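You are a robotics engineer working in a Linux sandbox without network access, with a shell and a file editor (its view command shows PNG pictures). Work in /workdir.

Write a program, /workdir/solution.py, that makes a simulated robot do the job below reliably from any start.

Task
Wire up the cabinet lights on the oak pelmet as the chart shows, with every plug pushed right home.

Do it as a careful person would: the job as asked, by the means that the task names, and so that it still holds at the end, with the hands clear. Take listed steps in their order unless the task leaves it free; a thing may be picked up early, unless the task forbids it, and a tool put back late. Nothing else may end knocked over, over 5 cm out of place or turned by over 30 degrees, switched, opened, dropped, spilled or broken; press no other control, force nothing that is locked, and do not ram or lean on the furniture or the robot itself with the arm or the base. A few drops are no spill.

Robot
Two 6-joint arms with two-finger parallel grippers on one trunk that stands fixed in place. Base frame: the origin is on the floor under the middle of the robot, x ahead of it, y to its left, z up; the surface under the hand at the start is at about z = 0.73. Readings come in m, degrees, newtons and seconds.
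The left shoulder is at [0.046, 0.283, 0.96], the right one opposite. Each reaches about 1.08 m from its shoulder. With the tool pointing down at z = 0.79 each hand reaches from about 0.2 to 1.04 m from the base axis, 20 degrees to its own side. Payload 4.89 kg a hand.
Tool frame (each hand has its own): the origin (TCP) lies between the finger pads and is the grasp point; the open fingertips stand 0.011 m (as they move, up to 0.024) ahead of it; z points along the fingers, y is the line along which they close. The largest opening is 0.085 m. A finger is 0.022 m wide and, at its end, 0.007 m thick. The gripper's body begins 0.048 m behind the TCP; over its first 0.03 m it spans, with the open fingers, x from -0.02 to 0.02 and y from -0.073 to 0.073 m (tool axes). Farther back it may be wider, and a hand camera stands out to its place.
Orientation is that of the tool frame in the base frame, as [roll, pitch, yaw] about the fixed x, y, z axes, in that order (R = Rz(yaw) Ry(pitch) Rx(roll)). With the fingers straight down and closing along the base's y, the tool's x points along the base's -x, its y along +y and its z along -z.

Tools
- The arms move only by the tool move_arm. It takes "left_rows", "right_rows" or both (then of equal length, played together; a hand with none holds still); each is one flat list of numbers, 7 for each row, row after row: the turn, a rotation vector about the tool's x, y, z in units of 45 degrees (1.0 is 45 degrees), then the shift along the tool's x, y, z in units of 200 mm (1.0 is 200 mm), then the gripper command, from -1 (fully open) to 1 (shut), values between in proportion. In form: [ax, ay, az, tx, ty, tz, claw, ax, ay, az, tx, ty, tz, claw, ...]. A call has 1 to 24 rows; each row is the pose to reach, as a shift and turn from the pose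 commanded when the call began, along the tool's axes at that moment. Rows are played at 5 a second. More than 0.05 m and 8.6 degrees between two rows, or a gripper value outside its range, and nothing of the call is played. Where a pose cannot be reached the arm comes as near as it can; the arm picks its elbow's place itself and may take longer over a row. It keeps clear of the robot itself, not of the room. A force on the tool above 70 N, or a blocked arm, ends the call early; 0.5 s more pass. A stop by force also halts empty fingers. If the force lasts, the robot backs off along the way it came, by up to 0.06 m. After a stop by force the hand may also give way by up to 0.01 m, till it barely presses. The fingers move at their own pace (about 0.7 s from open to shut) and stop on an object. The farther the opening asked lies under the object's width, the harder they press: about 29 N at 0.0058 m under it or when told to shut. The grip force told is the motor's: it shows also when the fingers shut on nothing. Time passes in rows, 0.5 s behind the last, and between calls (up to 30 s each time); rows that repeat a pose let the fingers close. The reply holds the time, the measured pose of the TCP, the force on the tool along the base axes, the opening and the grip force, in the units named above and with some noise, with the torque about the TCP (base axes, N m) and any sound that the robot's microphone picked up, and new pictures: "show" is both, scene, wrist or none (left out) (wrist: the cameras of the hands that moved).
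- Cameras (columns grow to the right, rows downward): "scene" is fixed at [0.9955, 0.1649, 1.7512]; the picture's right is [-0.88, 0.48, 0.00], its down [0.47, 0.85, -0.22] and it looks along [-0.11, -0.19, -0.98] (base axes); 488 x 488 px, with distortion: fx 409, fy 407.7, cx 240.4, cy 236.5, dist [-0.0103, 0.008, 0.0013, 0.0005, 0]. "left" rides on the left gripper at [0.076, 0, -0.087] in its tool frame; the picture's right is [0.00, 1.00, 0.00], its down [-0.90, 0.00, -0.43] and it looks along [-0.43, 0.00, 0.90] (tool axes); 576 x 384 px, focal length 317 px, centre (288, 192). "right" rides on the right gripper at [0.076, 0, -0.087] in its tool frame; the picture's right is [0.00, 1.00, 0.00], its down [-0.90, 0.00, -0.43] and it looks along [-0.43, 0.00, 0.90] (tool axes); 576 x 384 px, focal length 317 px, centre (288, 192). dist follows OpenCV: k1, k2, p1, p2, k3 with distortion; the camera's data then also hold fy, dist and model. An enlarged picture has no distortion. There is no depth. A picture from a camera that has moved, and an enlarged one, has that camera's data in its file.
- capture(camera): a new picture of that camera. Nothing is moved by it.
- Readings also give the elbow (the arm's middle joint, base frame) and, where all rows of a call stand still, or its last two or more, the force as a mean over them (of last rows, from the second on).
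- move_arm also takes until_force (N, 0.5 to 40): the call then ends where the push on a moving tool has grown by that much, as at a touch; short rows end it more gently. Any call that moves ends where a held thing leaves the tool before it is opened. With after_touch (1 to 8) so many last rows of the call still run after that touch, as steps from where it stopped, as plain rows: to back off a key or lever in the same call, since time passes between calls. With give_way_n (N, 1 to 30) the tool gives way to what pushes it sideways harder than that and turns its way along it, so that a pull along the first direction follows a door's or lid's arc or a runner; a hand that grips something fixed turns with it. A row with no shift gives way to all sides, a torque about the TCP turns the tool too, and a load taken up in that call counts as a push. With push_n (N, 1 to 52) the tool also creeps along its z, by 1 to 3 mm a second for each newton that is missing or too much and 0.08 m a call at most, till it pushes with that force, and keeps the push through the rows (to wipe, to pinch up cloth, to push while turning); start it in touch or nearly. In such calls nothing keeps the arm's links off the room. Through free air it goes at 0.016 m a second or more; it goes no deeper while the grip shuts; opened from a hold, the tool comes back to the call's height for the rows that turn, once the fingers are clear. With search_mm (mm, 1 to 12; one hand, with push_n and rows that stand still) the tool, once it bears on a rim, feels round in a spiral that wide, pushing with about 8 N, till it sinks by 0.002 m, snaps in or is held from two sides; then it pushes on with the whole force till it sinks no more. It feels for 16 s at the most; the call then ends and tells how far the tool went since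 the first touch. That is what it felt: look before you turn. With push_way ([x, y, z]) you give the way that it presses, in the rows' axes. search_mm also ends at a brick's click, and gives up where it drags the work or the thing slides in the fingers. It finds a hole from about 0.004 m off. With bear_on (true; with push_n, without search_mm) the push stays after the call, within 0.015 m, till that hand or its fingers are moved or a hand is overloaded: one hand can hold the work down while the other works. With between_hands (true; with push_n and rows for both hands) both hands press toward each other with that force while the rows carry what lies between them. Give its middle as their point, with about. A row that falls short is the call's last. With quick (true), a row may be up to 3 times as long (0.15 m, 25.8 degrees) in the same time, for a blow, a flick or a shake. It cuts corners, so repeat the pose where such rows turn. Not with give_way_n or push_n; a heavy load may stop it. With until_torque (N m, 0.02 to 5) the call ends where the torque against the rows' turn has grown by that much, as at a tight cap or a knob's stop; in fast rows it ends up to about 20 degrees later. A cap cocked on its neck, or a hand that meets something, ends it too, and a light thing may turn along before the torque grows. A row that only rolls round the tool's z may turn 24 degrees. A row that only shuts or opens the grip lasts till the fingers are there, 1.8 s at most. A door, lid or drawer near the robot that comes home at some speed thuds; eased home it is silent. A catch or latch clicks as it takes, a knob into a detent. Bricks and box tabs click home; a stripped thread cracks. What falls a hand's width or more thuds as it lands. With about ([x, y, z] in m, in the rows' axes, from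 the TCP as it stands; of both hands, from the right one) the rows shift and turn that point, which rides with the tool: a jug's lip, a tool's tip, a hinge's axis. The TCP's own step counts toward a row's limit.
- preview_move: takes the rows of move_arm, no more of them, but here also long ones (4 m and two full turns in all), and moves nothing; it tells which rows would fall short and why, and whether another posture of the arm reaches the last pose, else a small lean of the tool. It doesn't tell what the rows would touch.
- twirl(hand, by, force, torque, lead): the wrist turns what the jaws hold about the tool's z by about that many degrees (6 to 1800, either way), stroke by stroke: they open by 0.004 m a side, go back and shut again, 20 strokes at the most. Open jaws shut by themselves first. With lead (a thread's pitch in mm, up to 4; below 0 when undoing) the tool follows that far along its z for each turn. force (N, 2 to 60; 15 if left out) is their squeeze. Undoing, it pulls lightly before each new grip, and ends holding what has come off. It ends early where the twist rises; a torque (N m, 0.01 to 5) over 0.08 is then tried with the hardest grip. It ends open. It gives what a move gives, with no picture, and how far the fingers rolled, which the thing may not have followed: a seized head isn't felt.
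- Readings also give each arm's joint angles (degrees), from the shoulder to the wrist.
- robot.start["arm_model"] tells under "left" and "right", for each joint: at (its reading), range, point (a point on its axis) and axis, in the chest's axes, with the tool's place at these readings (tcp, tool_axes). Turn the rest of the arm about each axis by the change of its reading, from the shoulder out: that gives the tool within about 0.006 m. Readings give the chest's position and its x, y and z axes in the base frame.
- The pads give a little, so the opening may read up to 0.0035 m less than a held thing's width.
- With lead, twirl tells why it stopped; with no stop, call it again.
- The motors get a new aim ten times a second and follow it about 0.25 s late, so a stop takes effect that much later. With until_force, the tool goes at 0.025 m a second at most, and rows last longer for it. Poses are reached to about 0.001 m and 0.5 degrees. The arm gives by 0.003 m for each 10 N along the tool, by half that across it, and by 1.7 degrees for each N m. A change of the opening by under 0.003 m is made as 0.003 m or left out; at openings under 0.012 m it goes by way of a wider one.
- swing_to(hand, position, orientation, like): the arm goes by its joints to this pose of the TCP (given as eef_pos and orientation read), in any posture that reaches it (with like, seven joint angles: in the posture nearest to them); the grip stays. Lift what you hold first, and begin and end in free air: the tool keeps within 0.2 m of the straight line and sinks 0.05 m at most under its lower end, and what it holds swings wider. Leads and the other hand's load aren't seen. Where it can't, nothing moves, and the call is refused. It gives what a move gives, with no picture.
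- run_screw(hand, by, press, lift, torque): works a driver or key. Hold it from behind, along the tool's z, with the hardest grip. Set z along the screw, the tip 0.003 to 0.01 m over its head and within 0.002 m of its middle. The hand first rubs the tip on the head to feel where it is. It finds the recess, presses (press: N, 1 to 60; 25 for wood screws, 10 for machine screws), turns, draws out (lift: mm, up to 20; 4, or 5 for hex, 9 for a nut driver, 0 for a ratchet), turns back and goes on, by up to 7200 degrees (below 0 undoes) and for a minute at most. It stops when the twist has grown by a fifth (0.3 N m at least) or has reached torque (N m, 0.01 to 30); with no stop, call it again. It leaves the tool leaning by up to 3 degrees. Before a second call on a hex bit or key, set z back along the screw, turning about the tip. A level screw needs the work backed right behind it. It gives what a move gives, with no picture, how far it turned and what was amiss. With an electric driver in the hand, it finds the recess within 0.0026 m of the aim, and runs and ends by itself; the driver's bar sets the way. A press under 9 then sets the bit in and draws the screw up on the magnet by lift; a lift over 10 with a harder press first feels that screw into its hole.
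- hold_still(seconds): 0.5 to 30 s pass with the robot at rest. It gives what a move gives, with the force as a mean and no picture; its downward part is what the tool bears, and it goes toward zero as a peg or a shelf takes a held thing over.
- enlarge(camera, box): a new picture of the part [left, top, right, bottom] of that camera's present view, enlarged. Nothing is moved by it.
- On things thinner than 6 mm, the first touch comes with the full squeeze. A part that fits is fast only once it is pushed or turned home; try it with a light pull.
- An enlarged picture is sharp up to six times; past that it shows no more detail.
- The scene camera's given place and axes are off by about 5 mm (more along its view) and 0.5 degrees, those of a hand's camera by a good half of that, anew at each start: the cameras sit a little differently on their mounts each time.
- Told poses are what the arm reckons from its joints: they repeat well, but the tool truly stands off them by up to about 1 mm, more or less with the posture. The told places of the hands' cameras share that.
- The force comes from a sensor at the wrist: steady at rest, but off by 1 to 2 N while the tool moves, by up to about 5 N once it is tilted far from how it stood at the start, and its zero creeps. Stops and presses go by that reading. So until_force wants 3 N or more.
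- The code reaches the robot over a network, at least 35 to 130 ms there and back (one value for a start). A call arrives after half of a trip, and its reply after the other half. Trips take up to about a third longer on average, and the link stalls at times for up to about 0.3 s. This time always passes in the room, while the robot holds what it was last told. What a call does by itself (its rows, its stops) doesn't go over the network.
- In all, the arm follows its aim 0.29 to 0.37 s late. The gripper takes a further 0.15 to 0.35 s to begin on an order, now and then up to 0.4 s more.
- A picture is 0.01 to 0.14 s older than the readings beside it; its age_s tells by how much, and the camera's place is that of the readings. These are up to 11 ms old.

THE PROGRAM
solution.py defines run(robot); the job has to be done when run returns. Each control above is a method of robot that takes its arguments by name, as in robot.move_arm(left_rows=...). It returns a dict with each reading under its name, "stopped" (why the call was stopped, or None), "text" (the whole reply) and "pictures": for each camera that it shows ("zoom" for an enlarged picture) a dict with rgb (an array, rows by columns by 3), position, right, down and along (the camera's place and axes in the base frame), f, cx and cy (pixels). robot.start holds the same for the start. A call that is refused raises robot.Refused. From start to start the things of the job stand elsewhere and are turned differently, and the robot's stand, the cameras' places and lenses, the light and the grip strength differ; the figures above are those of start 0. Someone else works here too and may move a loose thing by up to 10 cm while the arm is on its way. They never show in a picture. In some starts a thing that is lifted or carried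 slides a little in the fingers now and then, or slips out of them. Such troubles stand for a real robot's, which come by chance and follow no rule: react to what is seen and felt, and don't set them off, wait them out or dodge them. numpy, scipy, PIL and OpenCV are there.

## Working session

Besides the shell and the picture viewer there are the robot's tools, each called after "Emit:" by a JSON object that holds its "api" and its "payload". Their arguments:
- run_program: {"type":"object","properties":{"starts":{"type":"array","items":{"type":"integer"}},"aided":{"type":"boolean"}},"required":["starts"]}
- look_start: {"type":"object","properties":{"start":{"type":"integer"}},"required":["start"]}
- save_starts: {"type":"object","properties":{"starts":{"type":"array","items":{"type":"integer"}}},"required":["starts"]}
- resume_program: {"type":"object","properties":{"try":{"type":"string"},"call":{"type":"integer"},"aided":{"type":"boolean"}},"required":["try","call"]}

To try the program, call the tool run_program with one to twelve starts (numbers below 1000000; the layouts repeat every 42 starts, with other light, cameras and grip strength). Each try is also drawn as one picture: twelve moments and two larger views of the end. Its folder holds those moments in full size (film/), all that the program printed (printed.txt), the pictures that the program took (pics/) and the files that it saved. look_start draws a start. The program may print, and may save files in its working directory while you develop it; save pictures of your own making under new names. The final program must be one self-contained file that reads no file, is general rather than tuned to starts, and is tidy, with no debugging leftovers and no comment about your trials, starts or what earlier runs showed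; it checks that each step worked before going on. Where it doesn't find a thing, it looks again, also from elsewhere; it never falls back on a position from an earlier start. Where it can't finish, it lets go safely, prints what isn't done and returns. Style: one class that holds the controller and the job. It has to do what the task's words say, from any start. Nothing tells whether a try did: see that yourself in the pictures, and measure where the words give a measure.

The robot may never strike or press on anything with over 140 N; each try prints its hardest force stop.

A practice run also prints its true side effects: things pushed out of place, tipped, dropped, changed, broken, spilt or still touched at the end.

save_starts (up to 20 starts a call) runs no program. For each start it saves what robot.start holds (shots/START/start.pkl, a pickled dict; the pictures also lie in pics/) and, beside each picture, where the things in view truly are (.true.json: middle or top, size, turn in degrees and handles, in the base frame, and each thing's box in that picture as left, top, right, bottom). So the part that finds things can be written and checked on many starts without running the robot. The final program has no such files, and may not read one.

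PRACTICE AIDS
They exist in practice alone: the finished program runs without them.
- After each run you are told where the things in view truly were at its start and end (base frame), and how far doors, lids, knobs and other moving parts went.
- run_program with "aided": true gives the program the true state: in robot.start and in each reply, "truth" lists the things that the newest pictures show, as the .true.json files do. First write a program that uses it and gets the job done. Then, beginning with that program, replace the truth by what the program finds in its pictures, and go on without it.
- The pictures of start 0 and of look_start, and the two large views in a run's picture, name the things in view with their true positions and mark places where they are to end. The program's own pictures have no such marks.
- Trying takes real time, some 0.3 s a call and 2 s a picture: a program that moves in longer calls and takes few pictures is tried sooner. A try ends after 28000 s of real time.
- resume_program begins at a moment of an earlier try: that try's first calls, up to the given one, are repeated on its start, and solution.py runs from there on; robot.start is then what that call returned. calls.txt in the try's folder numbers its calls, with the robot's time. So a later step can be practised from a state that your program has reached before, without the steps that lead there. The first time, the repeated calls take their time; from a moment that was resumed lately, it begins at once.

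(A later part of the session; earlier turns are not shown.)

View /workdir/v/a.png

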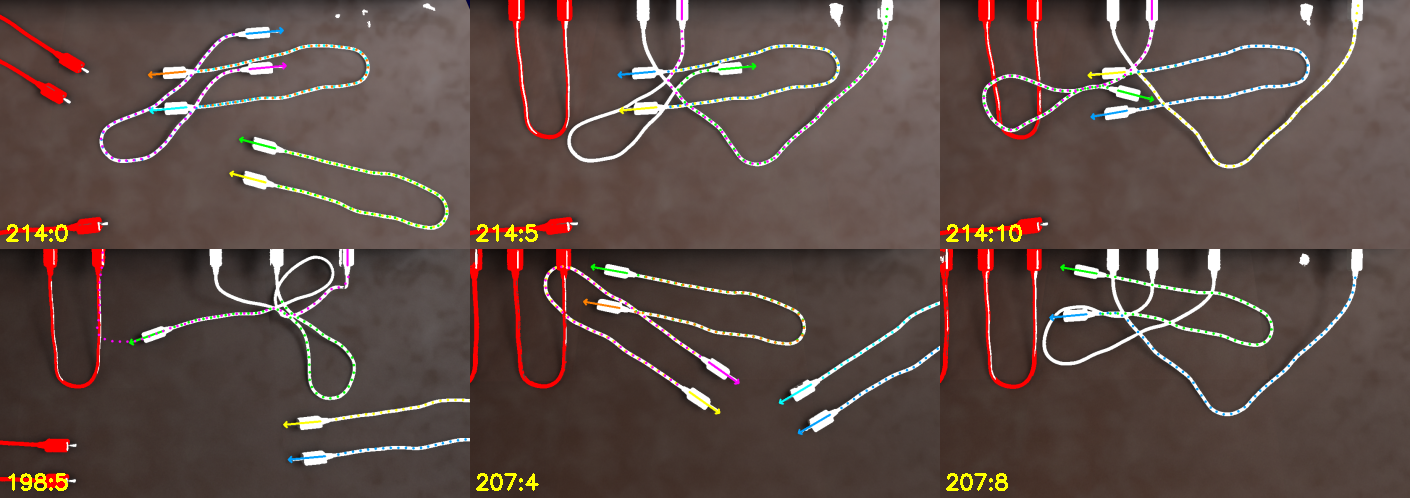

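```bash
cd /workdir && wc -l src/*.py && cat src/00_head.py src/05_shapes.py src/10_motion.py
```

```text
  152 src/00_head.py
  133 src/05_shapes.py
  224 src/10_motion.py
  191 src/20_pelmet.py
  196 src/30_leads.py
  386 src/40_handling.py
  131 src/50_job.py
 1413 total
"""Wire up the cabinet lights: read the chart, then plug in each lead, one end after the other."""
import functools
import itertools
from types import SimpleNamespace as Record

import cv2
import numpy as np
from scipy import ndimage
from scipy.optimize import least_squares
from scipy.spatial.transform import Rotation

HANDS = ("left", "right")
UP = np.array([0.0, 0.0, 1.0])
TABLE = 0.73  # about; measured once the sockets are found

# The hand (m).
FULL_OPENING = 0.085
FINGERTIP = 0.024  # ahead of the TCP when nearly shut
PAD = 0.011  # half a finger's width
CAMERA_PLACE = np.array([0.076, 0.0, -0.087])
CAMERA_AXES = np.array([[0.0, -0.903, -0.43], [1.0, 0.0, 0.0], [0.0, -0.43, 0.903]])
CAMERA_SIZE = np.array([576, 384])
CAMERA_FOCUS = 317
CLEAR_SIGHT = np.array([-0.24, 0.0, 0.97])  # the middle of what the camera sees past the fingers
ARM_CLEARANCE = 0.078  # from a link's axis to the chart
ELBOW_CLEARANCE = 0.103
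HAND_CLEARANCE = 0.19  # from one hand to the other
ARM_GIVE = 0.0003  # for each newton
WRIST_GIVE = np.radians(1.7)  # for each newton metre
FIRM_PUSH, HARD_PUSH = 26, 38  # newtons

# The workplace (m, along the pelmet from the middle of its sockets, and out from its face).
WORK_ALONG = (-0.48, 0.45)
WORK_OUT = (0.003, 0.41)
ARM_ALONG = 0.57  # a wall stands past the last lamp

# The parts (m).
SOCKETS = 10
SOCKET_HEIGHT = 0.030
RING_RADIUS = 0.0097
UNIT_HEIGHT = 0.060
LAMP_RADIUS = 0.023
LAMP_SETBACK = 0.034
CHART_HEIGHT = 0.305
BODY = np.array([0.013, 0.006, 0.006])  # half sizes of a plug's body; x runs toward the pin
BODY_ROUNDING = 0.0015
BLOOM = 0.00022  # a bright plug looks this much wider on each side
BOOT_LENGTH = 0.010
PIN_LENGTH = {"red": 0.010, "white": 0.014}
PIN_RADIUS = {"red": 0.0025, "white": 0.0016}
CORD_LENGTH = {"red": 0.29, "white": 0.44}
CORD_RADIUS = 0.0018
LOOP_REACH = 0.28  # how high a lead that is plugged in at both ends can be lifted

PIXEL = 0.0005  # of rectified pictures (m)
STRIDE = 0.003  # between the points of a traced cord (m)
CERTAIN = 20  # the margin in cost by which a pairing of plugs has to beat the next best
DETOUR = 8  # the cost of first bringing a plug into the open, against plugging it in from where it lies
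TROUBLES = (RuntimeError, ValueError, IndexError, cv2.error)  # a step that failed, or a picture that makes no sense


def unit(v):
    return v / np.linalg.norm(v, axis=-1, keepdims=True)


def turn(vector):
    """The rotation matrix of a rotation vector."""
    return Rotation.from_rotvec(vector).as_matrix()


def swing(a, b):
    """The shortest rotation vector that takes direction a to direction b."""
    axis = np.cross(a, b)
    return axis * np.arctan2(np.linalg.norm(axis), a @ b) / (np.linalg.norm(axis) + 1e-12)


def heading(v):
    return np.arctan2(v[1], v[0])


def wrap(angle):
    return (angle + np.pi) % (2 * np.pi) - np.pi


def downward(yaw, pitch=0.0, roll=0.0):
    """Tool axes with the fingers down and x at this heading, then leant about its y and x."""
    return turn(yaw * UP) @ np.diag([1.0, -1.0, -1.0]) @ turn([roll, 0, 0]) @ turn([0, pitch, 0])


def project(view, points):
    local = (points - view.position) @ view.axes
    return local[..., :2] / np.maximum(local[..., 2:], 1e-3) * view.f + view.centre


def rays(view, pixels):
    flat = (pixels - view.centre) / view.f
    return unit(np.concatenate([flat, np.ones_like(flat[..., :1])], -1) @ view.axes.T)


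def seen_at(view, points, height):
    """Where the lines of sight through these points meet a level plane."""
    sight = points - view.position
    return view.position + sight * (height - view.position[2]) / sight[..., 2:]


def remounted(view, mount):
    """The view with its camera turned by mount[:3] and shifted by mount[3:]."""
    return Record(**{**vars(view), "position": view.position + view.axes @ mount[3:],
                     "axes": view.axes @ turn(mount[:3])})


def sample(image, pixels):
    return cv2.remap(image, pixels.astype(np.float32), None, cv2.INTER_LINEAR)


def sheet(origin, across, columns, along, rows, step=PIXEL):
    """A grid of points on a plane, to rectify a picture on."""
    a, b = np.meshgrid(np.arange(*columns, step), np.arange(*rows, step))
    return origin + a[..., None] * across + b[..., None] * along


def peaks(image, template, least):
    """Row, column and score of the places that look like the template, best first."""
    score = cv2.matchTemplate(image, template, cv2.TM_CCOEFF_NORMED)
    half = len(template) // 2
    found = np.argwhere((score > least) & (score == ndimage.maximum_filter(score, 2 * half)))
    return sorted(((i + half, j + half, score[i, j]) for i, j in found), key=lambda p: -p[2])


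def depth_inside(mask):
    """How far each pixel of a rectified mask lies from the mask's edge."""
    return cv2.distanceTransform(np.pad(mask, 1).astype(np.uint8), cv2.DIST_L2, 5)[1:-1, 1:-1] * PIXEL


def morph(mask, operation, size):
    disc = cv2.getStructuringElement(cv2.MORPH_ELLIPSE, (size, size))
    return cv2.morphologyEx(mask.astype(np.uint8), operation, disc) > 0


def is_blue(rgb):
    return rgb[..., 2] > 1.25 * rgb[..., 0].astype(np.float32) + 10


def whiteness(rgb):
    return rgb[..., 1:].astype(np.float32).mean(-1)


def redness(rgb):
    r, g, b = np.moveaxis(rgb.astype(np.float32), -1, 0)
    return 255 * (r - g - np.maximum(g - b, 0)) / (r + g + 20)


def box_corners(xs, ys, zs):
    return np.array(list(itertools.product(xs, ys, zs)))


def finger_boxes(opening):
    """The corners of two boxes round the fingers, in the tool's frame."""
    tip = np.interp(opening, [0.03, FULL_OPENING], [FINGERTIP, 0.013])
    return [box_corners((-PAD, PAD), side * (opening / 2 + np.array([-0.001, 0.02])), (-0.02, tip)) for side in (-1, 1)]


@functools.cache
def plug_parts(colour):
    """Points whose convex hulls are a plug's body, boot and pin, and the start of its cord."""
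    angle = np.linspace(0, 2 * np.pi, 24, endpoint=False)

    def lathe(*profile):
        return np.vstack([np.c_[np.full(24, x), r * np.cos(angle), r * np.sin(angle)] for x, r in profile])

    ball = BODY_ROUNDING * lathe(*zip(np.cos(angle[:13]), np.sin(angle[:13])))
    corners = box_corners(*np.outer(BODY - BODY_ROUNDING, [-1, 1]))
    tail, tip, radius = -BODY[0] - BOOT_LENGTH, BODY[0] + PIN_LENGTH[colour], PIN_RADIUS[colour]
    return {"body": np.vstack([corner + ball[(ball * corner > -1e-12).all(1)] for corner in corners]),
            "boot": lathe((-BODY[0], 0.004), (tail, 0.0023)),
            "pin": lathe((BODY[0], radius), (tip - 0.002, radius), (tip, radius - 0.0008)),
            "cord": lathe((tail, 0.0023), (tail - 0.004, 0.0023))}


def placed(points, pose):
    return pose[0] + points @ pose[1].T


def compose(outer, inner):
    return placed(inner[0], outer), outer[1] @ inner[1]


def inverse(pose):
    return -pose[0] @ pose[1], pose[1].T


def squared(hold):
    """A plug's pose in the tool's frame once the pads have centred it and lie flat on its sides."""
    pin = unit(hold[1][:, 0] * [1, 0, 1])
    side = np.array([0, -np.sign(pin[0]), 0])
    return hold[0] * [1, 0, 1], np.transpose([pin, side, np.cross(pin, side)])


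def hull(pixels):
    return cv2.convexHull(pixels.astype(np.float32), returnPoints=False).ravel()


def outside_by(pixels, cloud):
    """How far these pixels lie outside the convex hull of a cloud of pixels."""
    corners = cloud[hull(cloud)]
    normals = unit((np.roll(corners, -1, 0) - corners) @ [[0, -1], [1, 0]] + 1e-12)
    return (pixels @ normals.T - (corners * normals).sum(1)).max(1)


def outline(view, points, pose, spacing=0.0005):
    """Evenly spaced points of a convex part that lie on its outline, and the outward normals there."""
    pixels = project(view, placed(points, pose))
    order = hull(pixels)
    order = np.r_[order, order[0]]
    run = np.r_[0, np.cumsum(np.linalg.norm(np.diff(pixels[order], axis=0), axis=1))]
    at = np.arange(0, run[-1], spacing * view.f / np.linalg.norm(pose[0] - view.position))
    rim = np.transpose([np.interp(at, run, column) for column in points[order].T])
    sides = np.diff(pixels[order], axis=0)[np.searchsorted(run, at, "right") - 1]
    return rim, unit(sides @ [[0, -1], [1, 0]])


def plug_edges(view, colour, pose, reach):
    """For points on the plug's outline: the nearest strong edge in the picture, and its weight."""
    parts = plug_parts(colour)
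    scale = view.f / np.linalg.norm(pose[0] - view.position)
    offsets = np.linspace(-1.5 * reach, 1.5 * reach, 61)
    step = offsets[1] - offsets[0]
    found = []
    for name in ("body", "boot"):
        rim, normals = outline(view, parts[name], pose)
        pixels = project(view, placed(rim, pose))
        keep = ((pixels > 4) & (pixels < np.array(view.rgb.shape[1::-1]) - 5)).all(1)
        for other in set(parts) - {name}:
            keep &= outside_by(pixels, project(view, placed(parts[other], pose))) > 0.0007 * scale
        behind = placed(rim, compose(inverse(view.tool), pose))[:, 0] < PAD + 0.001
        for finger in finger_boxes(view.opening):
            keep &= ~behind | (outside_by(pixels, project(view, placed(finger, view.tool))) > 0.0003 * scale)
        if not keep.any():
            continue
        rim, normals, pixels = rim[keep], normals[keep], pixels[keep] + normals[keep] * BLOOM * scale
        rgb = sample(view.rgb.astype(np.float32), pixels[:, None] + normals[:, None] * offsets[:, None] * scale)
        tone = rgb[..., 0] - rgb[..., 1] if colour == "red" else whiteness(rgb)
        slope = -ndimage.gaussian_filter1d(tone, max(0.00012, 0.7 / scale) / step, order=1)
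        summit = slope * (slope == ndimage.maximum_filter1d(slope, 5))
        best = (summit * np.exp(-0.5 * (offsets / reach) ** 2)).argmax(1)
        weight = np.clip(slope[np.arange(len(best)), best] / step / 40000, 0, 1)
        found.append((rim, normals / scale, pixels + normals * offsets[best, None] * scale, weight))
    return [np.concatenate(column) for column in zip(*found)]


def fit_plug(views, colour, guess, freedom, reach=0.002):
    """Fit a plug's outline to pictures. freedom: how far it may shift (mm) and turn (degrees) on its
    own axes. Returns its pose, and how much of its sides or of its ends (the lesser) lies on clear edges."""
    units = np.multiply(freedom, [0.001] * 3 + [np.pi / 180] * 3)

    def pose(x):
        return compose(guess, (x[:3] * units[:3], turn(x[3:6] * units[3:])))

    def errors(x):
        return np.concatenate([((project(view, placed(rim, pose(x))) - edge) * normals).sum(1) + BLOOM * (1 + swell / 4)
                               for (view, (rim, normals, edge, _)), swell in zip(edges, x[6:])])

    x = np.zeros(6 + len(views))
    for near in (reach, 0.7 * reach, 0.001, 0.0007):
        edges = [(view, found) for view in views if (found := plug_edges(view, colour, pose(x), near))]
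        if not edges:
            return guess, 0.0
        rim, _, _, weight = map(np.concatenate, zip(*(found for _, found in edges)))
        x = least_squares(lambda x: np.r_[weight * np.arctan(errors(x) / (0.5 * near)), x], x).x
    clear = (abs(errors(x)) < 0.0005) & (weight > 0.4)
    at_end = abs(abs(rim[:, 0]) - BODY[0]) < 0.0005
    return pose(x), min(clear[part].sum() / (part.sum() + 1) for part in (at_end, ~at_end))


def gripper_clearance(points, pose, opening):
    """The least distance from these points to the fingers, their linkage and the hand's camera."""
    x, y, z = ((points - pose[0]) @ pose[1]).T
    up = FINGERTIP - z
    thick = np.interp(up, [0.025, 0.035, 0.039, 0.09, 0.1], [PAD, 0.014, 0.02, 0.02, 0.045])
    wide = np.interp(up, [0.004, 0.006, 0.03, 0.045, 0.056, 0.09], [0.008, 0.0135, 0.018, 0.032, 0.037, 0.058])
    fingers = np.maximum.reduce([abs(x) - thick, abs(y) - opening / 2 - wide, -up])
    camera = np.maximum.reduce([abs(x - 0.07) - 0.03, abs(y) - 0.03, 0.09 - up])
    return np.minimum(fingers, camera).min(initial=1.0)


class Wiring:
    """The controller and the job. A step that can't be done raises RuntimeError."""

    def __init__(self, robot):
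        self.robot = robot
        self.state = robot.start
        self.arms = {hand: self.measure_arm(hand) for hand in HANDS}
        self.opening = dict.fromkeys(HANDS, FULL_OPENING)
        self.mount = {hand: np.zeros(6) for hand in HANDS}  # how each camera truly sits
        self.berths = {hand: np.array([0.43, 0.29 * side, TABLE + 0.4]) for hand, side in zip(HANDS, (1, -1))}
        self.parked, self.among_cords = set(), set()  # of hands
        self.table = TABLE
        self.origin = self.along = self.out = None  # the pelmet: foot of the sockets' face, its axes
        self.ridge = None  # the chart's top edge: a point and a direction
        self.sockets = {}  # as each arm reckons them, from the driver to the last lamp
        self.colour, self.far_end = {}, {}  # of the lead that the chart shows at each socket
        self.seated = set()  # the sockets whose plug is home
        self.latched = set()  # those whose plug was heard to snap in
        self.strained = set()  # those whose cord may have been pulled since
        self.tries = [0] * SOCKETS  # how often a plug was offered to each
        self.scene = None  # the latest map of the table
        self.pairs = {colour: [] for colour in CORD_LENGTH}  # where each lead's two plugs were last
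        self.handled = []  # where the fingers were sent to grip
        self.snapped = False

    # ---------------------------------------------------------------- the arms

    def measure_arm(self, hand):
        model = self.state["arm_model"][hand]
        points, normal = np.array(model["point"]), unit(np.array(model["axis"][1]))

        def length(a, b):
            return np.linalg.norm(np.cross(points[b] - points[a], normal))

        tool = np.linalg.norm(points[6] - model["tcp"]) + abs((points[5] - points[6]) @ model["axis"][6])
        return Record(base=points[0] + self.state["chest position"], offsets=(points - points[0]) @ normal,
                      upper=length(1, 3), fore=length(3, 4), tool=tool, limits=np.radians(model["range"]),
                      wrist=abs((points[6] - points[5]) @ model["axis"][5]))

    def posture(self, hand, position, axes):
        """The arm's links and angles at a pose of the tool; None if that is too far away."""
        arm = self.arms[hand]
        centre = position - arm.tool * axes[:, 2] - arm.base
        pan = heading(centre) - np.arcsin(arm.offsets[5] / max(np.hypot(*centre[:2]), 0.2))
        ahead, normal, _ = turn(pan * UP).T
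        link = unit(np.cross(axes[:, 2], normal))
        wrist = centre - arm.wrist * link
        r, h = wrist @ ahead, wrist[2]
        cosine = (r * r + h * h - arm.upper ** 2 - arm.fore ** 2) / (2 * arm.upper * arm.fore)
        if abs(cosine) > 1:
            return None
        bend = np.arccos(cosine)
        rise = np.arctan2(h, r) + np.arctan2(arm.fore * np.sin(bend), arm.upper + arm.fore * cosine)
        elbow = arm.upper * (np.cos(rise) * ahead + np.sin(rise) * UP)
        links = np.array([np.linspace(0, elbow, 30) + arm.offsets[1] * normal,
                          np.linspace(elbow, r * ahead + h * UP, 30)]) + arm.base
        return Record(pan=pan, bend=bend, links=links, twist=np.arctan2(-link @ axes[:, 1], -link @ axes[:, 0]))

    def reachable(self, hand, position, axes, spare=1.0):
        """Whether the arm gets there with some range to spare, clear of the other hand, the chart and the wall."""
        posture = self.posture(hand, position, axes)
        if posture is None or posture.bend < np.radians(10 + 8 * spare):
            return False
        if abs(posture.twist) > self.arms[hand].limits[6, 1] - np.radians(1 + 3 * spare):
            return False
        apart = placed(np.outer([0, 1], CAMERA_PLACE), (position, axes)) - self.berths[HANDS[hand == "left"]]
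        margins = [np.hypot(*apart.T[:2]).min() - HAND_CLEARANCE]
        if self.origin is not None:
            margins.append(ARM_ALONG - self.whereabouts(posture.links)[0].max())
        if self.ridge is not None:
            gaps = np.linalg.norm(np.cross(posture.links - self.ridge[0], self.ridge[1]), axis=2)
            margins += [gaps.min() - ARM_CLEARANCE, min(gaps[0, -1], gaps[1, 0]) - ELBOW_CLEARANCE]
        return min(margins) > 0.008 * (spare - 1)

    def pose(self, hand):
        axes = Rotation.from_euler("xyz", self.state[hand + "_orientation"], degrees=True).as_matrix()
        return np.array(self.state[hand + "_eef_pos"]), axes

    def force(self, hand):
        return np.array(self.state[hand + "_force"])

    def play(self, hand, poses, **options):
        """Run through these poses, one a row. Returns why the arm stopped early, or None."""
        self.parked.discard(hand)
        position, axes = self.pose(hand)
        claw = 1 - 2 * self.opening[hand] / FULL_OPENING
        for first in range(0, len(poses), 24):
            batch = poses[first:first + 24]
            rows = [[*Rotation.from_matrix(axes.T @ a).as_rotvec(degrees=True) / 45,
                     *axes.T @ (p - position) / 0.2, claw] for p, a in batch]
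            try:
                self.state = self.robot.move_arm(**{hand + "_rows": np.ravel(rows).tolist()}, **options)
            except self.robot.Refused as refusal:
                raise RuntimeError(refusal) from refusal
            self.snapped |= "snap" in str(self.state.get("heard"))
            if self.state["stopped"]:
                break
            position, axes = batch[-1]
        return self.state["stopped"]

    def yaw(self, hand, position, axes):
        """The tool's heading, counted within the range that the wrist can turn through."""
        posture = self.posture(hand, position, axes)
        near = np.pi + (posture.pan + posture.twist if posture else 0)
        return near + wrap(heading(turn(swing(axes[:, 2], -UP)) @ axes[:, 0]) - near)

    def line(self, hand, start, end, step):
        """Poses from start to end, turning the way that the wrist's range allows."""
        a, b = (np.r_[pose[0], swing(-UP, pose[1][:, 2]), self.yaw(hand, *pose)] for pose in (start, end))
        count = int(max(np.linalg.norm((b - a)[:3]) / step, np.linalg.norm((b - a)[3:]) / np.radians(7.5))) + 1
        return [(x[:3], turn(x[3:6]) @ downward(x[6])) for x in np.linspace(a, b, count + 1)[1:]]

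    def move(self, hand, *goals, step=0.045, rest=1, **options):
        """Go through the goals in straight lines. Only a stop that was asked for is returned."""
        stations = [self.pose(hand), *goals]
        poses = [pose for a, b in zip(stations, goals) for pose in self.line(hand, a, b, step)]
        clear = [self.reachable(hand, *pose, spare=0) for pose in poses]
        if not all(clear[np.argmax(clear):]):
            raise RuntimeError(f"the {hand} arm has no clear way")
        stopped = self.play(hand, poses + poses[-1:] * rest, **options)
        if stopped and not options:
            raise RuntimeError(stopped)
        return stopped

    def shift(self, hand, by, **options):
        position, axes = self.pose(hand)
        return self.move(hand, (position + by, axes), **options)

    def travel(self, hand, position, axes, step=0.04, **options):
        """Bring a hand to a pose, bending the way inward where the straight line is out of reach."""
        way = []
        for place, attitude in self.line(hand, self.pose(hand), (position, axes), step):
            places = np.linspace(place, [0.55, 0.3 * self.arms[hand].base[1], place[2]], 60)
            way.append((next((p for p in places if self.reachable(hand, p, attitude, spare=0.5)), place), attitude))
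        return self.move(hand, *way, step=1.1 * step, **options)

    def set_fingers(self, hand, opening):
        self.opening[hand] = opening
        self.play(hand, [self.pose(hand)] * 2)
        return self.state[hand + "_opening"]

    def withdraw(self, hand):
        """Raise a hand that was among the cords slowly, shaking off one that hangs on its fingers."""
        if hand not in self.among_cords:
            return
        self.among_cords.remove(hand)
        position, axes = self.pose(hand)
        for force in (5, 8, 12, 20):
            if not self.travel(hand, np.r_[position[:2], self.table + LOOP_REACH], axes, rest=0, until_force=force):
                return
            self.strained |= self.seated
            self.travel(hand, position - 0.02 * UP, axes, step=0.02)
            for opening in (FULL_OPENING, 0.02):
                self.set_fingers(hand, opening)
        self.among_cords.add(hand)
        raise RuntimeError("a cord hangs on the fingers")

    def park(self, hand):
        if hand not in self.parked:
            self.withdraw(hand)
            self.travel(hand, self.berths[hand], downward(np.pi), rest=0)
            self.parked.add(hand)

    def use(self, hand):
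        """Make room for this hand."""
        self.park(HANDS[hand == "left"])

    # ---------------------------------------------------------------- the cameras

    def picture(self, hand, box=None):
        reply = self.robot.enlarge(camera=hand, box=box) if box else self.robot.capture(camera=hand)
        shot = next(iter(reply["pictures"].values()))
        axes = Rotation.from_matrix(np.transpose([shot["right"], shot["down"], shot["along"]])).as_matrix()
        view = Record(rgb=np.asarray(shot["rgb"], np.uint8), position=np.array(shot["position"]), axes=axes,
                      f=shot["f"], centre=np.array([shot["cx"], shot["cy"]]) - 0.5,
                      tool=self.pose(hand), opening=self.state[hand + "_opening"])
        return remounted(view, self.mount[hand])

    def mosaic(self, hand, zoom, rows, top=0):
        """A band across the hand camera's view, put together from enlarged pictures."""
        whole = self.picture(hand).rgb
        height, width = whole.shape[0] // zoom, whole.shape[1] // zoom
        tiles = []
        for y, x in itertools.product(range(top, top + rows * height, height), range(0, zoom * width, width)):
            tile = self.picture(hand, [x, y, x + width, y + height])
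            small = cv2.resize(tile.rgb, (width, height), interpolation=cv2.INTER_AREA)
            gain = np.median((whole[y:y + height, x:x + width] + 1.0) / (small + 1.0), (0, 1))
            tile.rgb = np.clip(tile.rgb * gain, 0, 255).astype(np.uint8)  # each has its own exposure
            tiles.append(tile)
        rgb = np.vstack([np.hstack([tile.rgb for tile in tiles[i:i + zoom]]) for i in range(0, len(tiles), zoom)])
        return Record(**{**vars(tiles[0]), "rgb": rgb})

    def close_up(self, hand, point, zoom):
        """An enlarged picture round this point."""
        x, y, z = (placed(point, inverse(self.pose(hand))) - CAMERA_PLACE) @ CAMERA_AXES
        size = CAMERA_SIZE // zoom
        corner = np.clip(CAMERA_FOCUS * np.array([x, y]) / z + (CAMERA_SIZE - size) / 2, 0, CAMERA_SIZE - size)
        return self.picture(hand, np.r_[corner, corner + size].astype(int).tolist())

    @staticmethod
    def vantage(eye, target, yaw=np.pi):
        """The tool's pose that puts its camera at eye, with target in clear sight."""
        axes = downward(yaw)
        axes = turn(swing(axes @ CLEAR_SIGHT, unit(target - eye))) @ axes
        return eye - axes @ CAMERA_PLACE, axes

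    def look_from(self, hand, poses):
        """Go to the first of these poses that the arm reaches; False if there is none."""
        for pose in poses:
            if self.reachable(hand, *pose, spare=1.5):
                self.use(hand)
                self.opening[hand] = FULL_OPENING
                self.travel(hand, *pose, rest=2)
                return True
        return False

    def spot(self, along, out, up=0.0):
        """A point given along the pelmet, out from its face and up from the table."""
        return self.origin + along * self.along + out * self.out + up * UP

    def whereabouts(self, points):
        """How far points lie along the pelmet, and out from its face."""
        return (points - self.origin) @ self.along, (points - self.origin) @ self.out
```

```bash
cd /workdir && cat src/20_pelmet.py src/30_leads.py
```

```text
    # ---------------------------------------------------------------- the pelmet and its chart

    def find_pelmet(self):
        for x, y, hand in itertools.product((0.66, 0.5, 0.82), (0.12, 0.3), HANDS):
            target = np.array([x, y * np.sign(self.arms[hand].base[1]), self.table])
            eye = np.array([min(x, 0.62), target[1], self.table + 0.52])
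            if self.look_from(hand, [self.vantage(eye, target)]) and self.spot_lamps(self.picture(hand), target):
                return
        raise RuntimeError("the pelmet was not found")

    def spot_lamps(self, view, middle):
        """Set the pelmet's frame from three bright discs in line with the blue distributor."""
        step = 0.001
        grid = sheet(middle + (UNIT_HEIGHT + 0.002) * UP, np.eye(3)[0], (-0.4, 0.4), np.eye(3)[1], (-0.5, 0.5), step)
        rgb = sample(view.rgb, project(view, grid))
        disc = (np.hypot(*np.mgrid[-30:31, -30:31]) * step < LAMP_RADIUS).astype(np.float32)
        discs = [grid[i, j] for i, j, _ in peaks(rgb[..., 2].astype(np.float32), disc, 0.75)[:6]]
        for first, second, third in itertools.permutations(discs, 3):
            pitch = (third - first) / 2
            if np.linalg.norm(first + pitch - second) > 0.005 or not 0.06 < np.linalg.norm(pitch) < 0.11:
                continue
            along = unit(pitch)
            out = np.cross(along, UP)
            blue = grid[is_blue(rgb)] - first
            blue = blue[(abs(blue @ out) < LAMP_SETBACK) & (abs(blue @ along + 0.15) < 0.12)]
            if len(blue) * step ** 2 > 0.005:
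                self.along, self.out = along, out
                self.origin = first - 1.55 * pitch + LAMP_SETBACK * out
                self.origin[2] = self.table
                return True
        return False

    def rings(self, view):
        """The middles of the pale rings round the sockets."""
        grid = sheet(self.spot(0, 0, SOCKET_HEIGHT), self.along, (-0.4, 0.4), UP, (-0.045, 0.045))
        grey = view.rgb.min(2).astype(np.float32)
        radius = np.hypot(*np.mgrid[-23:24, -23:24]) * PIXEL
        template = cv2.GaussianBlur(((radius < RING_RADIUS) & (radius > 0.0028)).astype(np.float32), (0, 0), 1.2)
        angle = np.linspace(0, 2 * np.pi, 48, endpoint=False)
        shape = np.c_[np.cos(angle), np.sin(angle), np.ones(48), np.cos(2 * angle), np.sin(2 * angle)]
        plane = np.array([self.along, UP])
        radii = RING_RADIUS + np.linspace(-0.0025, 0.0025, 101)
        spokes = (shape[:, :2] @ plane)[:, None] * radii[:, None]
        found = []
        for i, j, _ in peaks(sample(grey, project(view, grid)), template, 0.72):
            middle = grid[i, j]
            for _ in range(2):
                slope = ndimage.gaussian_filter1d(sample(grey, project(view, middle + spokes)), 6, order=1)
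                edge = 1000 * (radii[slope.argmin(1)] - RING_RADIUS)
                fit = least_squares(lambda x: shape @ x - edge, np.zeros(5), loss="cauchy", f_scale=0.15)
                middle = middle + fit.x[:2] @ plane / 1000
            if np.percentile(abs(fit.fun), 80) < 0.35 and abs(fit.x[2]) < 2 and np.hypot(*fit.x[3:]) < 0.7:
                found.append(seen_at(view, middle, self.table + SOCKET_HEIGHT))
        return found

    def view_sockets(self, hand, distance):
        """Pictures of this hand's part of the pelmet from many sides, with the wrist turned many ways."""
        side = np.sign((self.arms[hand].base - self.origin) @ self.along)
        plans = []
        for along, degrees in ((0.19, -35), (0.0, -45), (0.08, -95), (0.08, 95), (0.0, 45), (0.19, 35)):
            yaw = heading(self.out) + np.radians(degrees)
            target = self.spot(0.02 + side * along, 0, SOCKET_HEIGHT)
            aside = (downward(yaw)[:, 0] @ self.along) * self.along * (0.3 if along > 0.1 else 0.85)
            poses = [self.vantage(target + distance * unit(out * self.out + UP + share * aside), target,
                                  yaw + change * np.sign(degrees))
                     for change in (0, 0.3, 0.6) for share in (1, 0.5, 0) for out in (1.1, 0.9, 0.7)]
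            plans += [pose for pose in poses if self.reachable(hand, *pose, spare=1.5)][:1]
        plans.sort(key=lambda pose: self.posture(hand, *pose).twist)
        return [self.mosaic(hand, 2, 2) for pose in plans if self.look_from(hand, [pose])]

    def adjust(self, hand, views):
        """Find the camera's mounting together with the straight row of sockets that it saw."""
        sightings = [Record(view=view, station=(point - self.origin) @ self.along, pixel=project(mounted, point))
                     for view in views for mounted in [remounted(view, self.mount[hand])]
                     for point in self.rings(mounted)]
        if len(sightings) < 12:
            return np.empty((0, 3))
        sightings.sort(key=lambda s: s.station)
        stations = np.array([s.station for s in sightings])
        labels = np.r_[0, np.cumsum(np.diff(stations) > 0.018)]
        guess = ndimage.median(stations, labels, np.unique(labels))

        def row(x):
            along = (guess + x[10:])[:, None]
            return self.spot(along, x[6] + x[7] * along, SOCKET_HEIGHT + x[8] + x[9] * along)

        def misfit(x):  # x in mrad and mm
            places = row(x / 1000)
            errors = [project(remounted(s.view, x[:6] / 1000), places[k]) - s.pixel for s, k in zip(sightings, labels)]
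            return np.r_[np.ravel(errors) / 0.4, x[:6] / [5, 5, 5, 3, 3, 7]]

        fit = least_squares(misfit, np.zeros(10 + len(guess)), loss="soft_l1")
        agreeing = abs(fit.fun[:-6]).reshape(-1, 2).max(1) < 6
        self.mount[hand] = fit.x[:6] / 1000
        return row(fit.x / 1000)[np.bincount(labels, agreeing) > 1]

    def find_sockets(self):
        views = {hand: [] for hand in HANDS}
        for distance in (0.23, 0.26, 0.21):
            for hand in sorted(HANDS, key=lambda hand: hand in self.parked):
                self.mount[hand] = np.zeros(6)
                views[hand] += self.view_sockets(hand, distance)
            for _ in range(2):
                complete = self.merge_sockets(*(self.adjust(hand, views[hand]) for hand in HANDS))
            if complete:
                return
        raise RuntimeError("the sockets were not found")

    def merge_sockets(self, left, right):
        """Give each arm the whole row, filling in from the other what it didn't see."""
        shared = np.linalg.norm(left[:, None] - right, axis=2) < 0.008
        if not shared.any() or len(left) + len(right) - shared.sum() != SOCKETS:
            return False
        offset = np.median((left[:, None] - right)[shared], 0)
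        rows = np.vstack([left, right[~shared.any(0)] + offset]), np.vstack([right, left[~shared.any(1)] - offset])
        self.sockets = {hand: row[np.argsort(row @ self.along)] for hand, row in zip(HANDS, rows)}
        row = self.sockets["left"] - offset / 2
        self.along = unit((row[-3:] - row[:3]).sum(0) * [1, 1, 0])
        self.out = np.cross(self.along, UP)
        self.origin = row.mean(0) - SOCKET_HEIGHT * UP
        self.table = self.origin[2]
        return True

    def read_chart(self):
        """Note the leads that the chart shows, and where the chart stands."""
        hand = min(HANDS, key=lambda hand: hand in self.parked)
        side = np.sign((self.arms[hand].base - self.origin) @ self.along)
        views = []
        for along in (0.12, 0.0, -0.07, 0.06, 0.19):
            eyes = [self.spot(0.01 + side * along, out, 0.47) for out in (0.03, -0.02, -0.07, -0.12, 0.1)]
            if self.look_from(hand, [self.vantage(eye, self.spot(0.01, -0.24, 0.13)) for eye in eyes]):
                views.append(self.mosaic(hand, 2, 2))
                grid = self.locate_chart(*views[-2:]) if len(views) > 1 else None
                if grid is not None and (leads := self.drawn_leads(sample(views[-1].rgb, project(views[-1], grid)))):
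                    for colour, a, b in leads:
                        self.colour.update({a: colour, b: colour})
                        self.far_end.update({a: b, b: a})
                    return
        raise RuntimeError("the chart could not be read")

    def locate_chart(self, *views):
        """Triangulate the chart's print. Returns a grid over the sheet, top row first."""
        sift = cv2.SIFT_create(2000)
        (marks_a, looks_a), (marks_b, looks_b) = (sift.detectAndCompute(view.rgb, None) for view in views)
        matches = cv2.BFMatcher(crossCheck=True).match(looks_a, looks_b)
        a = rays(views[0], np.array([marks_a[m.queryIdx].pt for m in matches]))
        b = rays(views[1], np.array([marks_b[m.trainIdx].pt for m in matches]))
        base, across = views[1].position - views[0].position, np.cross(a, b)
        depth = (np.cross(base, b) * across).sum(1) / (across ** 2).sum(1)
        points = views[0].position + a * depth[:, None] - self.origin
        along, out, up = points @ self.along, points @ self.out, points[:, 2]
        good = (abs(unit(across) @ base) < 0.0015) & (abs(along) < 0.3) & (abs(out + 0.3) < 0.18) & (up > 0.01)
        terms = np.c_[np.ones(len(up)), along, up][good]
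        if len(terms) < 20:
            return None
        plane = [-0.17, 0, -0.5]
        for loss in ("soft_l1", "cauchy"):
            fit = least_squares(lambda x: terms @ x - out[good], plane, loss=loss, f_scale=0.003)
            plane = fit.x
        if np.sum(abs(fit.fun) < 0.005) < 15:
            return None
        level = unit(self.along + plane[1] * self.out)
        slope = UP + plane[2] * self.out
        slope = unit(slope - level * (slope @ level))
        self.ridge = self.spot(0, plane[0]) + CHART_HEIGHT * slope, level
        return sheet(self.ridge[0], level, (-0.35, 0.35), -slope, (0, CHART_HEIGHT))

    @staticmethod
    def drawn_leads(rgb):
        """Follow the lines that hang from the chart's row of units, which is in the pelmet's order.
        Returns (colour, socket, socket) for each."""
        boxes = np.flatnonzero(is_blue(rgb).sum(1) * PIXEL > 0.07)
        if len(boxes) == 0 or boxes[-1] > len(rgb) - 100:
            return None
        rgb = rgb[boxes[-1] + 20:]
        grey = cv2.GaussianBlur(rgb[..., 1], (0, 0), 1)
        ink = abs(grey / (cv2.medianBlur(grey, 81) + 1.0) - 1) > 0.1
        ink = cv2.morphologyEx(ink.astype(np.uint8), cv2.MORPH_CLOSE, np.ones((13, 13), np.uint8))
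        depth = ink.cumprod(0).sum(0)
        labels, count = ndimage.label(ndimage.binary_closing(depth > 40, iterations=4))
        drops = [np.flatnonzero(labels == k + 1) for k in range(count)]
        drops = [(int(columns.mean()), int(np.median(depth[columns]))) for columns in drops if 5 < len(columns) < 25]
        lines = [(a, b) for (a, deep_a), (b, deep_b) in itertools.combinations(drops, 2)
                 if abs(deep_a - deep_b) < 12
                 and ink[np.linspace(deep_a, deep_b, b - a).astype(int) - 6, np.arange(a, b)].mean() > 0.9]
        ends = sorted(itertools.chain(*lines))
        if len(set(ends)) != SOCKETS or len(ends) != SOCKETS:
            return None
        return [("red" if redness(rgb[:30, a]).mean() > 55 else "white", ends.index(a), ends.index(b))
                for a, b in lines]

    # ---------------------------------------------------------------- seeing the leads

    def survey(self, attempt):
        """Look down on the leads; each further attempt looks from elsewhere."""
        empty = [k for k in range(SOCKETS) if k not in self.seated]
        wanted = [k for k in empty if self.far_end[k] in self.seated] or empty
        station, _ = self.whereabouts(self.sockets["left"][wanted].mean(0))
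        along = 0.6 * station + (0, 0.09, -0.09, 0.2, -0.2)[attempt % 5]
        eyes = [self.spot(along, out, up)
                for out, up in ((0.14, 0.55), (0.2, 0.53), (0.08, 0.51), (0.02, 0.46), (0.14, 0.42))]
        poses = [self.vantage(eye, eye + unit(self.spot(along, -0.02) - eye) + unit(self.spot(along, 0.38) - eye))
                 for eye in eyes]
        for pose, hand in itertools.product(poses, sorted(HANDS, key=lambda hand: hand in self.parked)):
            if self.look_from(hand, [pose]):
                return self.top_view(self.mosaic(hand, 3, 2), hand, WORK_ALONG, WORK_OUT)
        raise RuntimeError("no arm reaches a place to look from")

    def top_view(self, view, hand, alongs, outs):
        """A map of this part of the table, with what is red and what is white on it."""
        outs = max(outs[0], WORK_OUT[0]), outs[1]
        grid = sheet(self.spot(0, 0, 2 * CORD_RADIUS), self.along, alongs, self.out, outs)
        pixels = project(view, grid)
        rgb = cv2.remap(view.rgb, pixels.astype(np.float32), None, cv2.INTER_LINEAR, borderMode=cv2.BORDER_REFLECT)
        seen = ((pixels > 0) & (pixels < view.rgb.shape[1::-1])).all(2)
        for finger in finger_boxes(view.opening):
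            seen &= outside_by(pixels.reshape(-1, 2), project(view, placed(finger, view.tool))).reshape(seen.shape) > 0
        masks = {}
        for colour, tone, faintest in (("red", redness(rgb) + 40, 44), ("white", whiteness(rgb), 50)):
            tone = cv2.GaussianBlur(tone, (0, 0), 0.8)
            ground = cv2.medianBlur(np.clip(tone[::4, ::4], 0, 255).astype(np.uint8), 29)
            rise = tone - cv2.resize(ground, tone.shape[::-1])
            mask = (rise > 0.45 * np.maximum(cv2.dilate(rise, np.ones((11, 11))), faintest)) & seen
            mask &= ~masks.get("red", ~seen)
            _, labels, stats, _ = cv2.connectedComponentsWithStats(mask.astype(np.uint8))
            masks[colour] = mask & (stats[labels, cv2.CC_STAT_AREA] > 60)
        room = depth_inside(seen & ~masks["red"] & ~masks["white"])
        return Record(view=view, hand=hand, grid=grid, seen=seen, masks=masks, room=room)

    def on_map(self, scene, points):
        """Column and row at which points show on the map."""
        corner = scene.grid[0, 0]
        return (seen_at(scene.view, points, corner[2]) - corner) @ np.transpose([self.along, self.out]) / PIXEL

    def off_map(self, scene, pixels):
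        return scene.grid[0, 0] + PIXEL * np.asarray(pixels) @ [self.along, self.out]

    def paint(self, image, scene, points, value, corner=(0, 0)):
        pixels = self.on_map(scene, points) - corner
        cv2.fillConvexPoly(image, np.round(16 * pixels[hull(pixels)]).astype(np.int32), value, shift=4)

    def cover(self, scene, colour, pose, margin):
        """The part of the map that a plug covers, widened by so many pixels."""
        image = np.zeros(scene.seen.shape, np.uint8)
        for points in plug_parts(colour).values():
            self.paint(image, scene, placed(points, pose), 1)
        return cv2.dilate(image, np.ones((2 * margin + 1,) * 2)) > 0

    def home(self, hand, socket):
        """The pose of a plug that is right home in this socket."""
        return self.sockets[hand][socket] + BODY[0] * self.out, turn(heading(-self.out) * UP)

    def looks_taken(self, scene, socket):
        """Whether the map shows a plug in this socket; where it can't tell, what was last known."""
        place = self.cover(scene, self.colour[socket], self.home(scene.hand, socket), 0)
        if not place.any() or not scene.seen[place].all():
            return socket in self.seated
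        return (scene.room[place] == 0).mean() > 0.5

    def free_plugs(self, scene, colour):
        """The plugs of this colour that are in no socket, the clearest first."""
        anything = morph(scene.masks["red"] | scene.masks["white"], cv2.MORPH_CLOSE, 3)
        _, labels, stats, _ = cv2.connectedComponentsWithStats(anything.astype(np.uint8))
        corded = stats[:, [cv2.CC_STAT_WIDTH, cv2.CC_STAT_HEIGHT]].max(1) * PIXEL > 0.045
        mask = anything & corded[labels] & morph(scene.masks[colour], cv2.MORPH_CLOSE, 25)  # with glare and crossings
        for socket in self.seated:
            mask &= ~self.cover(scene, self.colour[socket], self.home(scene.hand, socket), 3)
        thickness = depth_inside(mask)
        thickness[cv2.dilate(thickness, np.ones((61, 61))) > 0.015] = 0
        plugs = []
        for _ in range(20):
            i, j = np.unravel_index(thickness.argmax(), thickness.shape)
            if thickness[i, j] < 0.0048:
                break
            plug = self.match_plug(scene, mask, colour, np.array([j, i]))
            cv2.circle(thickness, (int(j), int(i)), 16, 0, -1)
            if plug.score > 0.55:
                thickness[self.cover(scene, colour, plug.pose, 1)] = 0
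                if all(np.linalg.norm(plug.pose[0] - other.pose[0]) > 0.01 for other in plugs):
                    plugs.append(plug)
        loose = sum(self.colour[k] == colour for k in self.colour.keys() - self.seated)
        return sorted(plugs, key=lambda plug: -plug.score)[:loose]

    def match_plug(self, scene, mask, colour, pixel):
        """The plug lying flat whose silhouette fits best near this place on the map."""
        size, play = 72, 22
        padded = np.pad(mask, size + play).astype(np.float32)
        patch = padded[pixel[1]:, pixel[0]:][:2 * (size + play) + 1, :2 * (size + play) + 1]
        position = seen_at(scene.view, self.off_map(scene, pixel), self.table + BODY[2])
        parts, best = plug_parts(colour), Record(score=-np.inf)
        for yaw in np.radians(np.arange(0, 360, 5)):
            pose = position, turn(yaw * UP)
            template = np.zeros((2 * size + 1,) * 2, np.float32)
            for name, weight in (("cord", 2), ("boot", 2), ("body", 1)):
                self.paint(template, scene, placed(parts[name], pose), weight, pixel - size)
            total = template.sum()
            template[(cv2.dilate(template, np.ones((9, 9))) > 0) & (template == 0)] = -1.2
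            _, score, _, where = cv2.minMaxLoc(cv2.matchTemplate(patch, template / total, cv2.TM_CCORR))
            if score > best.score:
                shifted = seen_at(scene.view, self.off_map(scene, pixel + where - play), position[2])
                best = Record(score=score, pose=(shifted, pose[1]), colour=colour, socket=None)
        return best

    def trace_leads(self, scene, colour):
        """The plugs of the unfinished leads of this colour, each with its cord and its mate."""
        unfinished = [k for k in range(SOCKETS) if self.colour[k] == colour and not {k, self.far_end[k]} <= self.seated]
        plugs = self.free_plugs(scene, colour)
        plugs += [Record(pose=self.home(scene.hand, k), colour=colour, socket=k)
                  for k in unfinished if k in self.seated]
        mask = scene.masks[colour]
        toll = np.where(mask, 1.5 * np.clip(1 - depth_inside(mask) / (0.9 * CORD_RADIUS), 0, 1), 5.0)
        toll[~mask & ~scene.seen] = 1.5
        toll[~mask & morph(scene.masks["white" if colour == "red" else "red"], cv2.MORPH_DILATE, 5)] = 1.0
        for plug in plugs:
            toll[self.cover(scene, colour, plug.pose, 0)] = 0.6
        toll = np.pad(toll[1:-1, 1:-1], 1, constant_values=1.5)
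        self.pair_up(plugs, colour, [self.follow_cord(scene, toll, plug, plugs) for plug in plugs], len(unfinished))
        return plugs

    def pair_up(self, plugs, colour, ways, expected):
        """Choose mates by how well a cord joins them and by where the pairs were last."""
        def strayed(*members):
            gaps = [np.linalg.norm([plugs[k].pose[0] for k in members] - pair[::way][:len(members)], axis=1)
                    for pair in self.pairs[colour] for way in (1, -1)]
            return 25 * min(((gap / (gap + 0.02)).sum() for gap in gaps), default=len(members))

        def pairings(rest, unseen):
            if not rest:
                yield 0.0, {}
                return
            a = rest[0]
            for b in rest[unseen == 0:]:
                own = (min(ways[a][a].cost + 20, 60) + strayed(a) if b == a else
                       min(2 * min(ways[a][b].cost, ways[b][a].cost), 130) + strayed(a, b))
                for cost, mates in pairings([k for k in rest if k not in (a, b)], unseen - (b == a)):
                    yield cost + own, {a: b, b: a, **mates}

        ranked = sorted(pairings(list(range(len(plugs))), expected - len(plugs)), key=lambda pairing: pairing[0])
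        least, mates = ranked[0]
        for a, plug in enumerate(plugs):
            plug.mate = plugs[mates[a]] if mates[a] != a else None
            plug.cord = min(ways[a][mates[a]], ways[a][a], key=lambda way: way.cost).path
            plug.certainty = min((cost - least for cost, other in ranked if other[a] != mates[a]), default=np.inf)
        if len(plugs) == expected and all(plug.certainty > CERTAIN for plug in plugs):
            self.pairs[colour] = [np.array([plugs[a].pose[0], plugs[b].pose[0]]) for a, b in mates.items() if a < b]

    def note_move(self, colour, before, after):
        for pair in self.pairs[colour]:
            pair[np.linalg.norm(pair - before, axis=1) < 0.008] = after

    def follow_cord(self, scene, toll, start, plugs):
        """Beam search for smooth ways of a cord's length: the best to each other plug's tail and,
        in the start's own place, the best with an open end."""
        bends = np.radians([0, -3, 3, -7, 7, -12, 12, -18, 18, -26, 26])
        ends = np.array([self.on_map(scene, placed(np.outer([-BODY[0] - BOOT_LENGTH, 0], [1, 0, 0]), plug.pose))
                         for plug in plugs]) @ [1, 1j]
        tails, inward = ends[:, 0], np.angle(ends[:, 1] - ends[:, 0])
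        own = [plug is start for plug in plugs].index(True)
        place, angle, cost = tails[[own]], inward[[own]] + np.pi, np.zeros(1)
        side, veer = (grid.ravel() for grid in np.meshgrid(np.arange(-6, 7, 2), np.radians([-15, 0, 15])))
        place, angle, cost = place + 1j * side * np.exp(1j * angle), angle + veer, (side / 5) ** 2
        history, best = [], [(np.inf, 0, 0)] * len(plugs)
        for count in range(int(1.12 * CORD_LENGTH[start.colour] / STRIDE)):
            parent = np.repeat(np.arange(len(cost)), len(bends))
            angle = (angle[:, None] + bends).ravel()
            place = place[parent] + STRIDE / PIXEL * np.exp(1j * angle)
            cost = (cost[:, None] + (bends / np.radians(14)) ** 2).ravel()
            cost += ndimage.map_coordinates(toll, [place.imag, place.real], order=1, mode="nearest")
            order = np.argsort(cost)
            cell = np.round(place.real / 2) * 1e6 + np.round(place.imag / 2) * 100 + np.round(wrap(angle) * 8)
            keep = order[np.sort(np.unique(cell[order], return_index=True)[1])[:1500]]
            place, angle, cost = place[keep], angle[keep], cost[keep]
            history.append((place, parent[keep]))
            misfit = (((count + 1) * STRIDE - CORD_LENGTH[start.colour]) / 0.007) ** 2
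            for k in range(len(plugs) if misfit < 100 else 0):
                arrival = 0 if k == own else abs(place - tails[k]) ** 2 / 16 + (wrap(angle - inward[k]) / 0.3) ** 2
                total = cost + arrival + misfit
                best[k] = min(best[k], (total.min(), count, total.argmin()))
        ways = []
        for total, count, index in best:
            path = []
            for places, parents in history[count::-1]:
                path.append([places[index].real, places[index].imag])
                index = parents[index]
            ways.append(Record(cost=total, path=self.off_map(scene, path[::-1])))
        return ways
```

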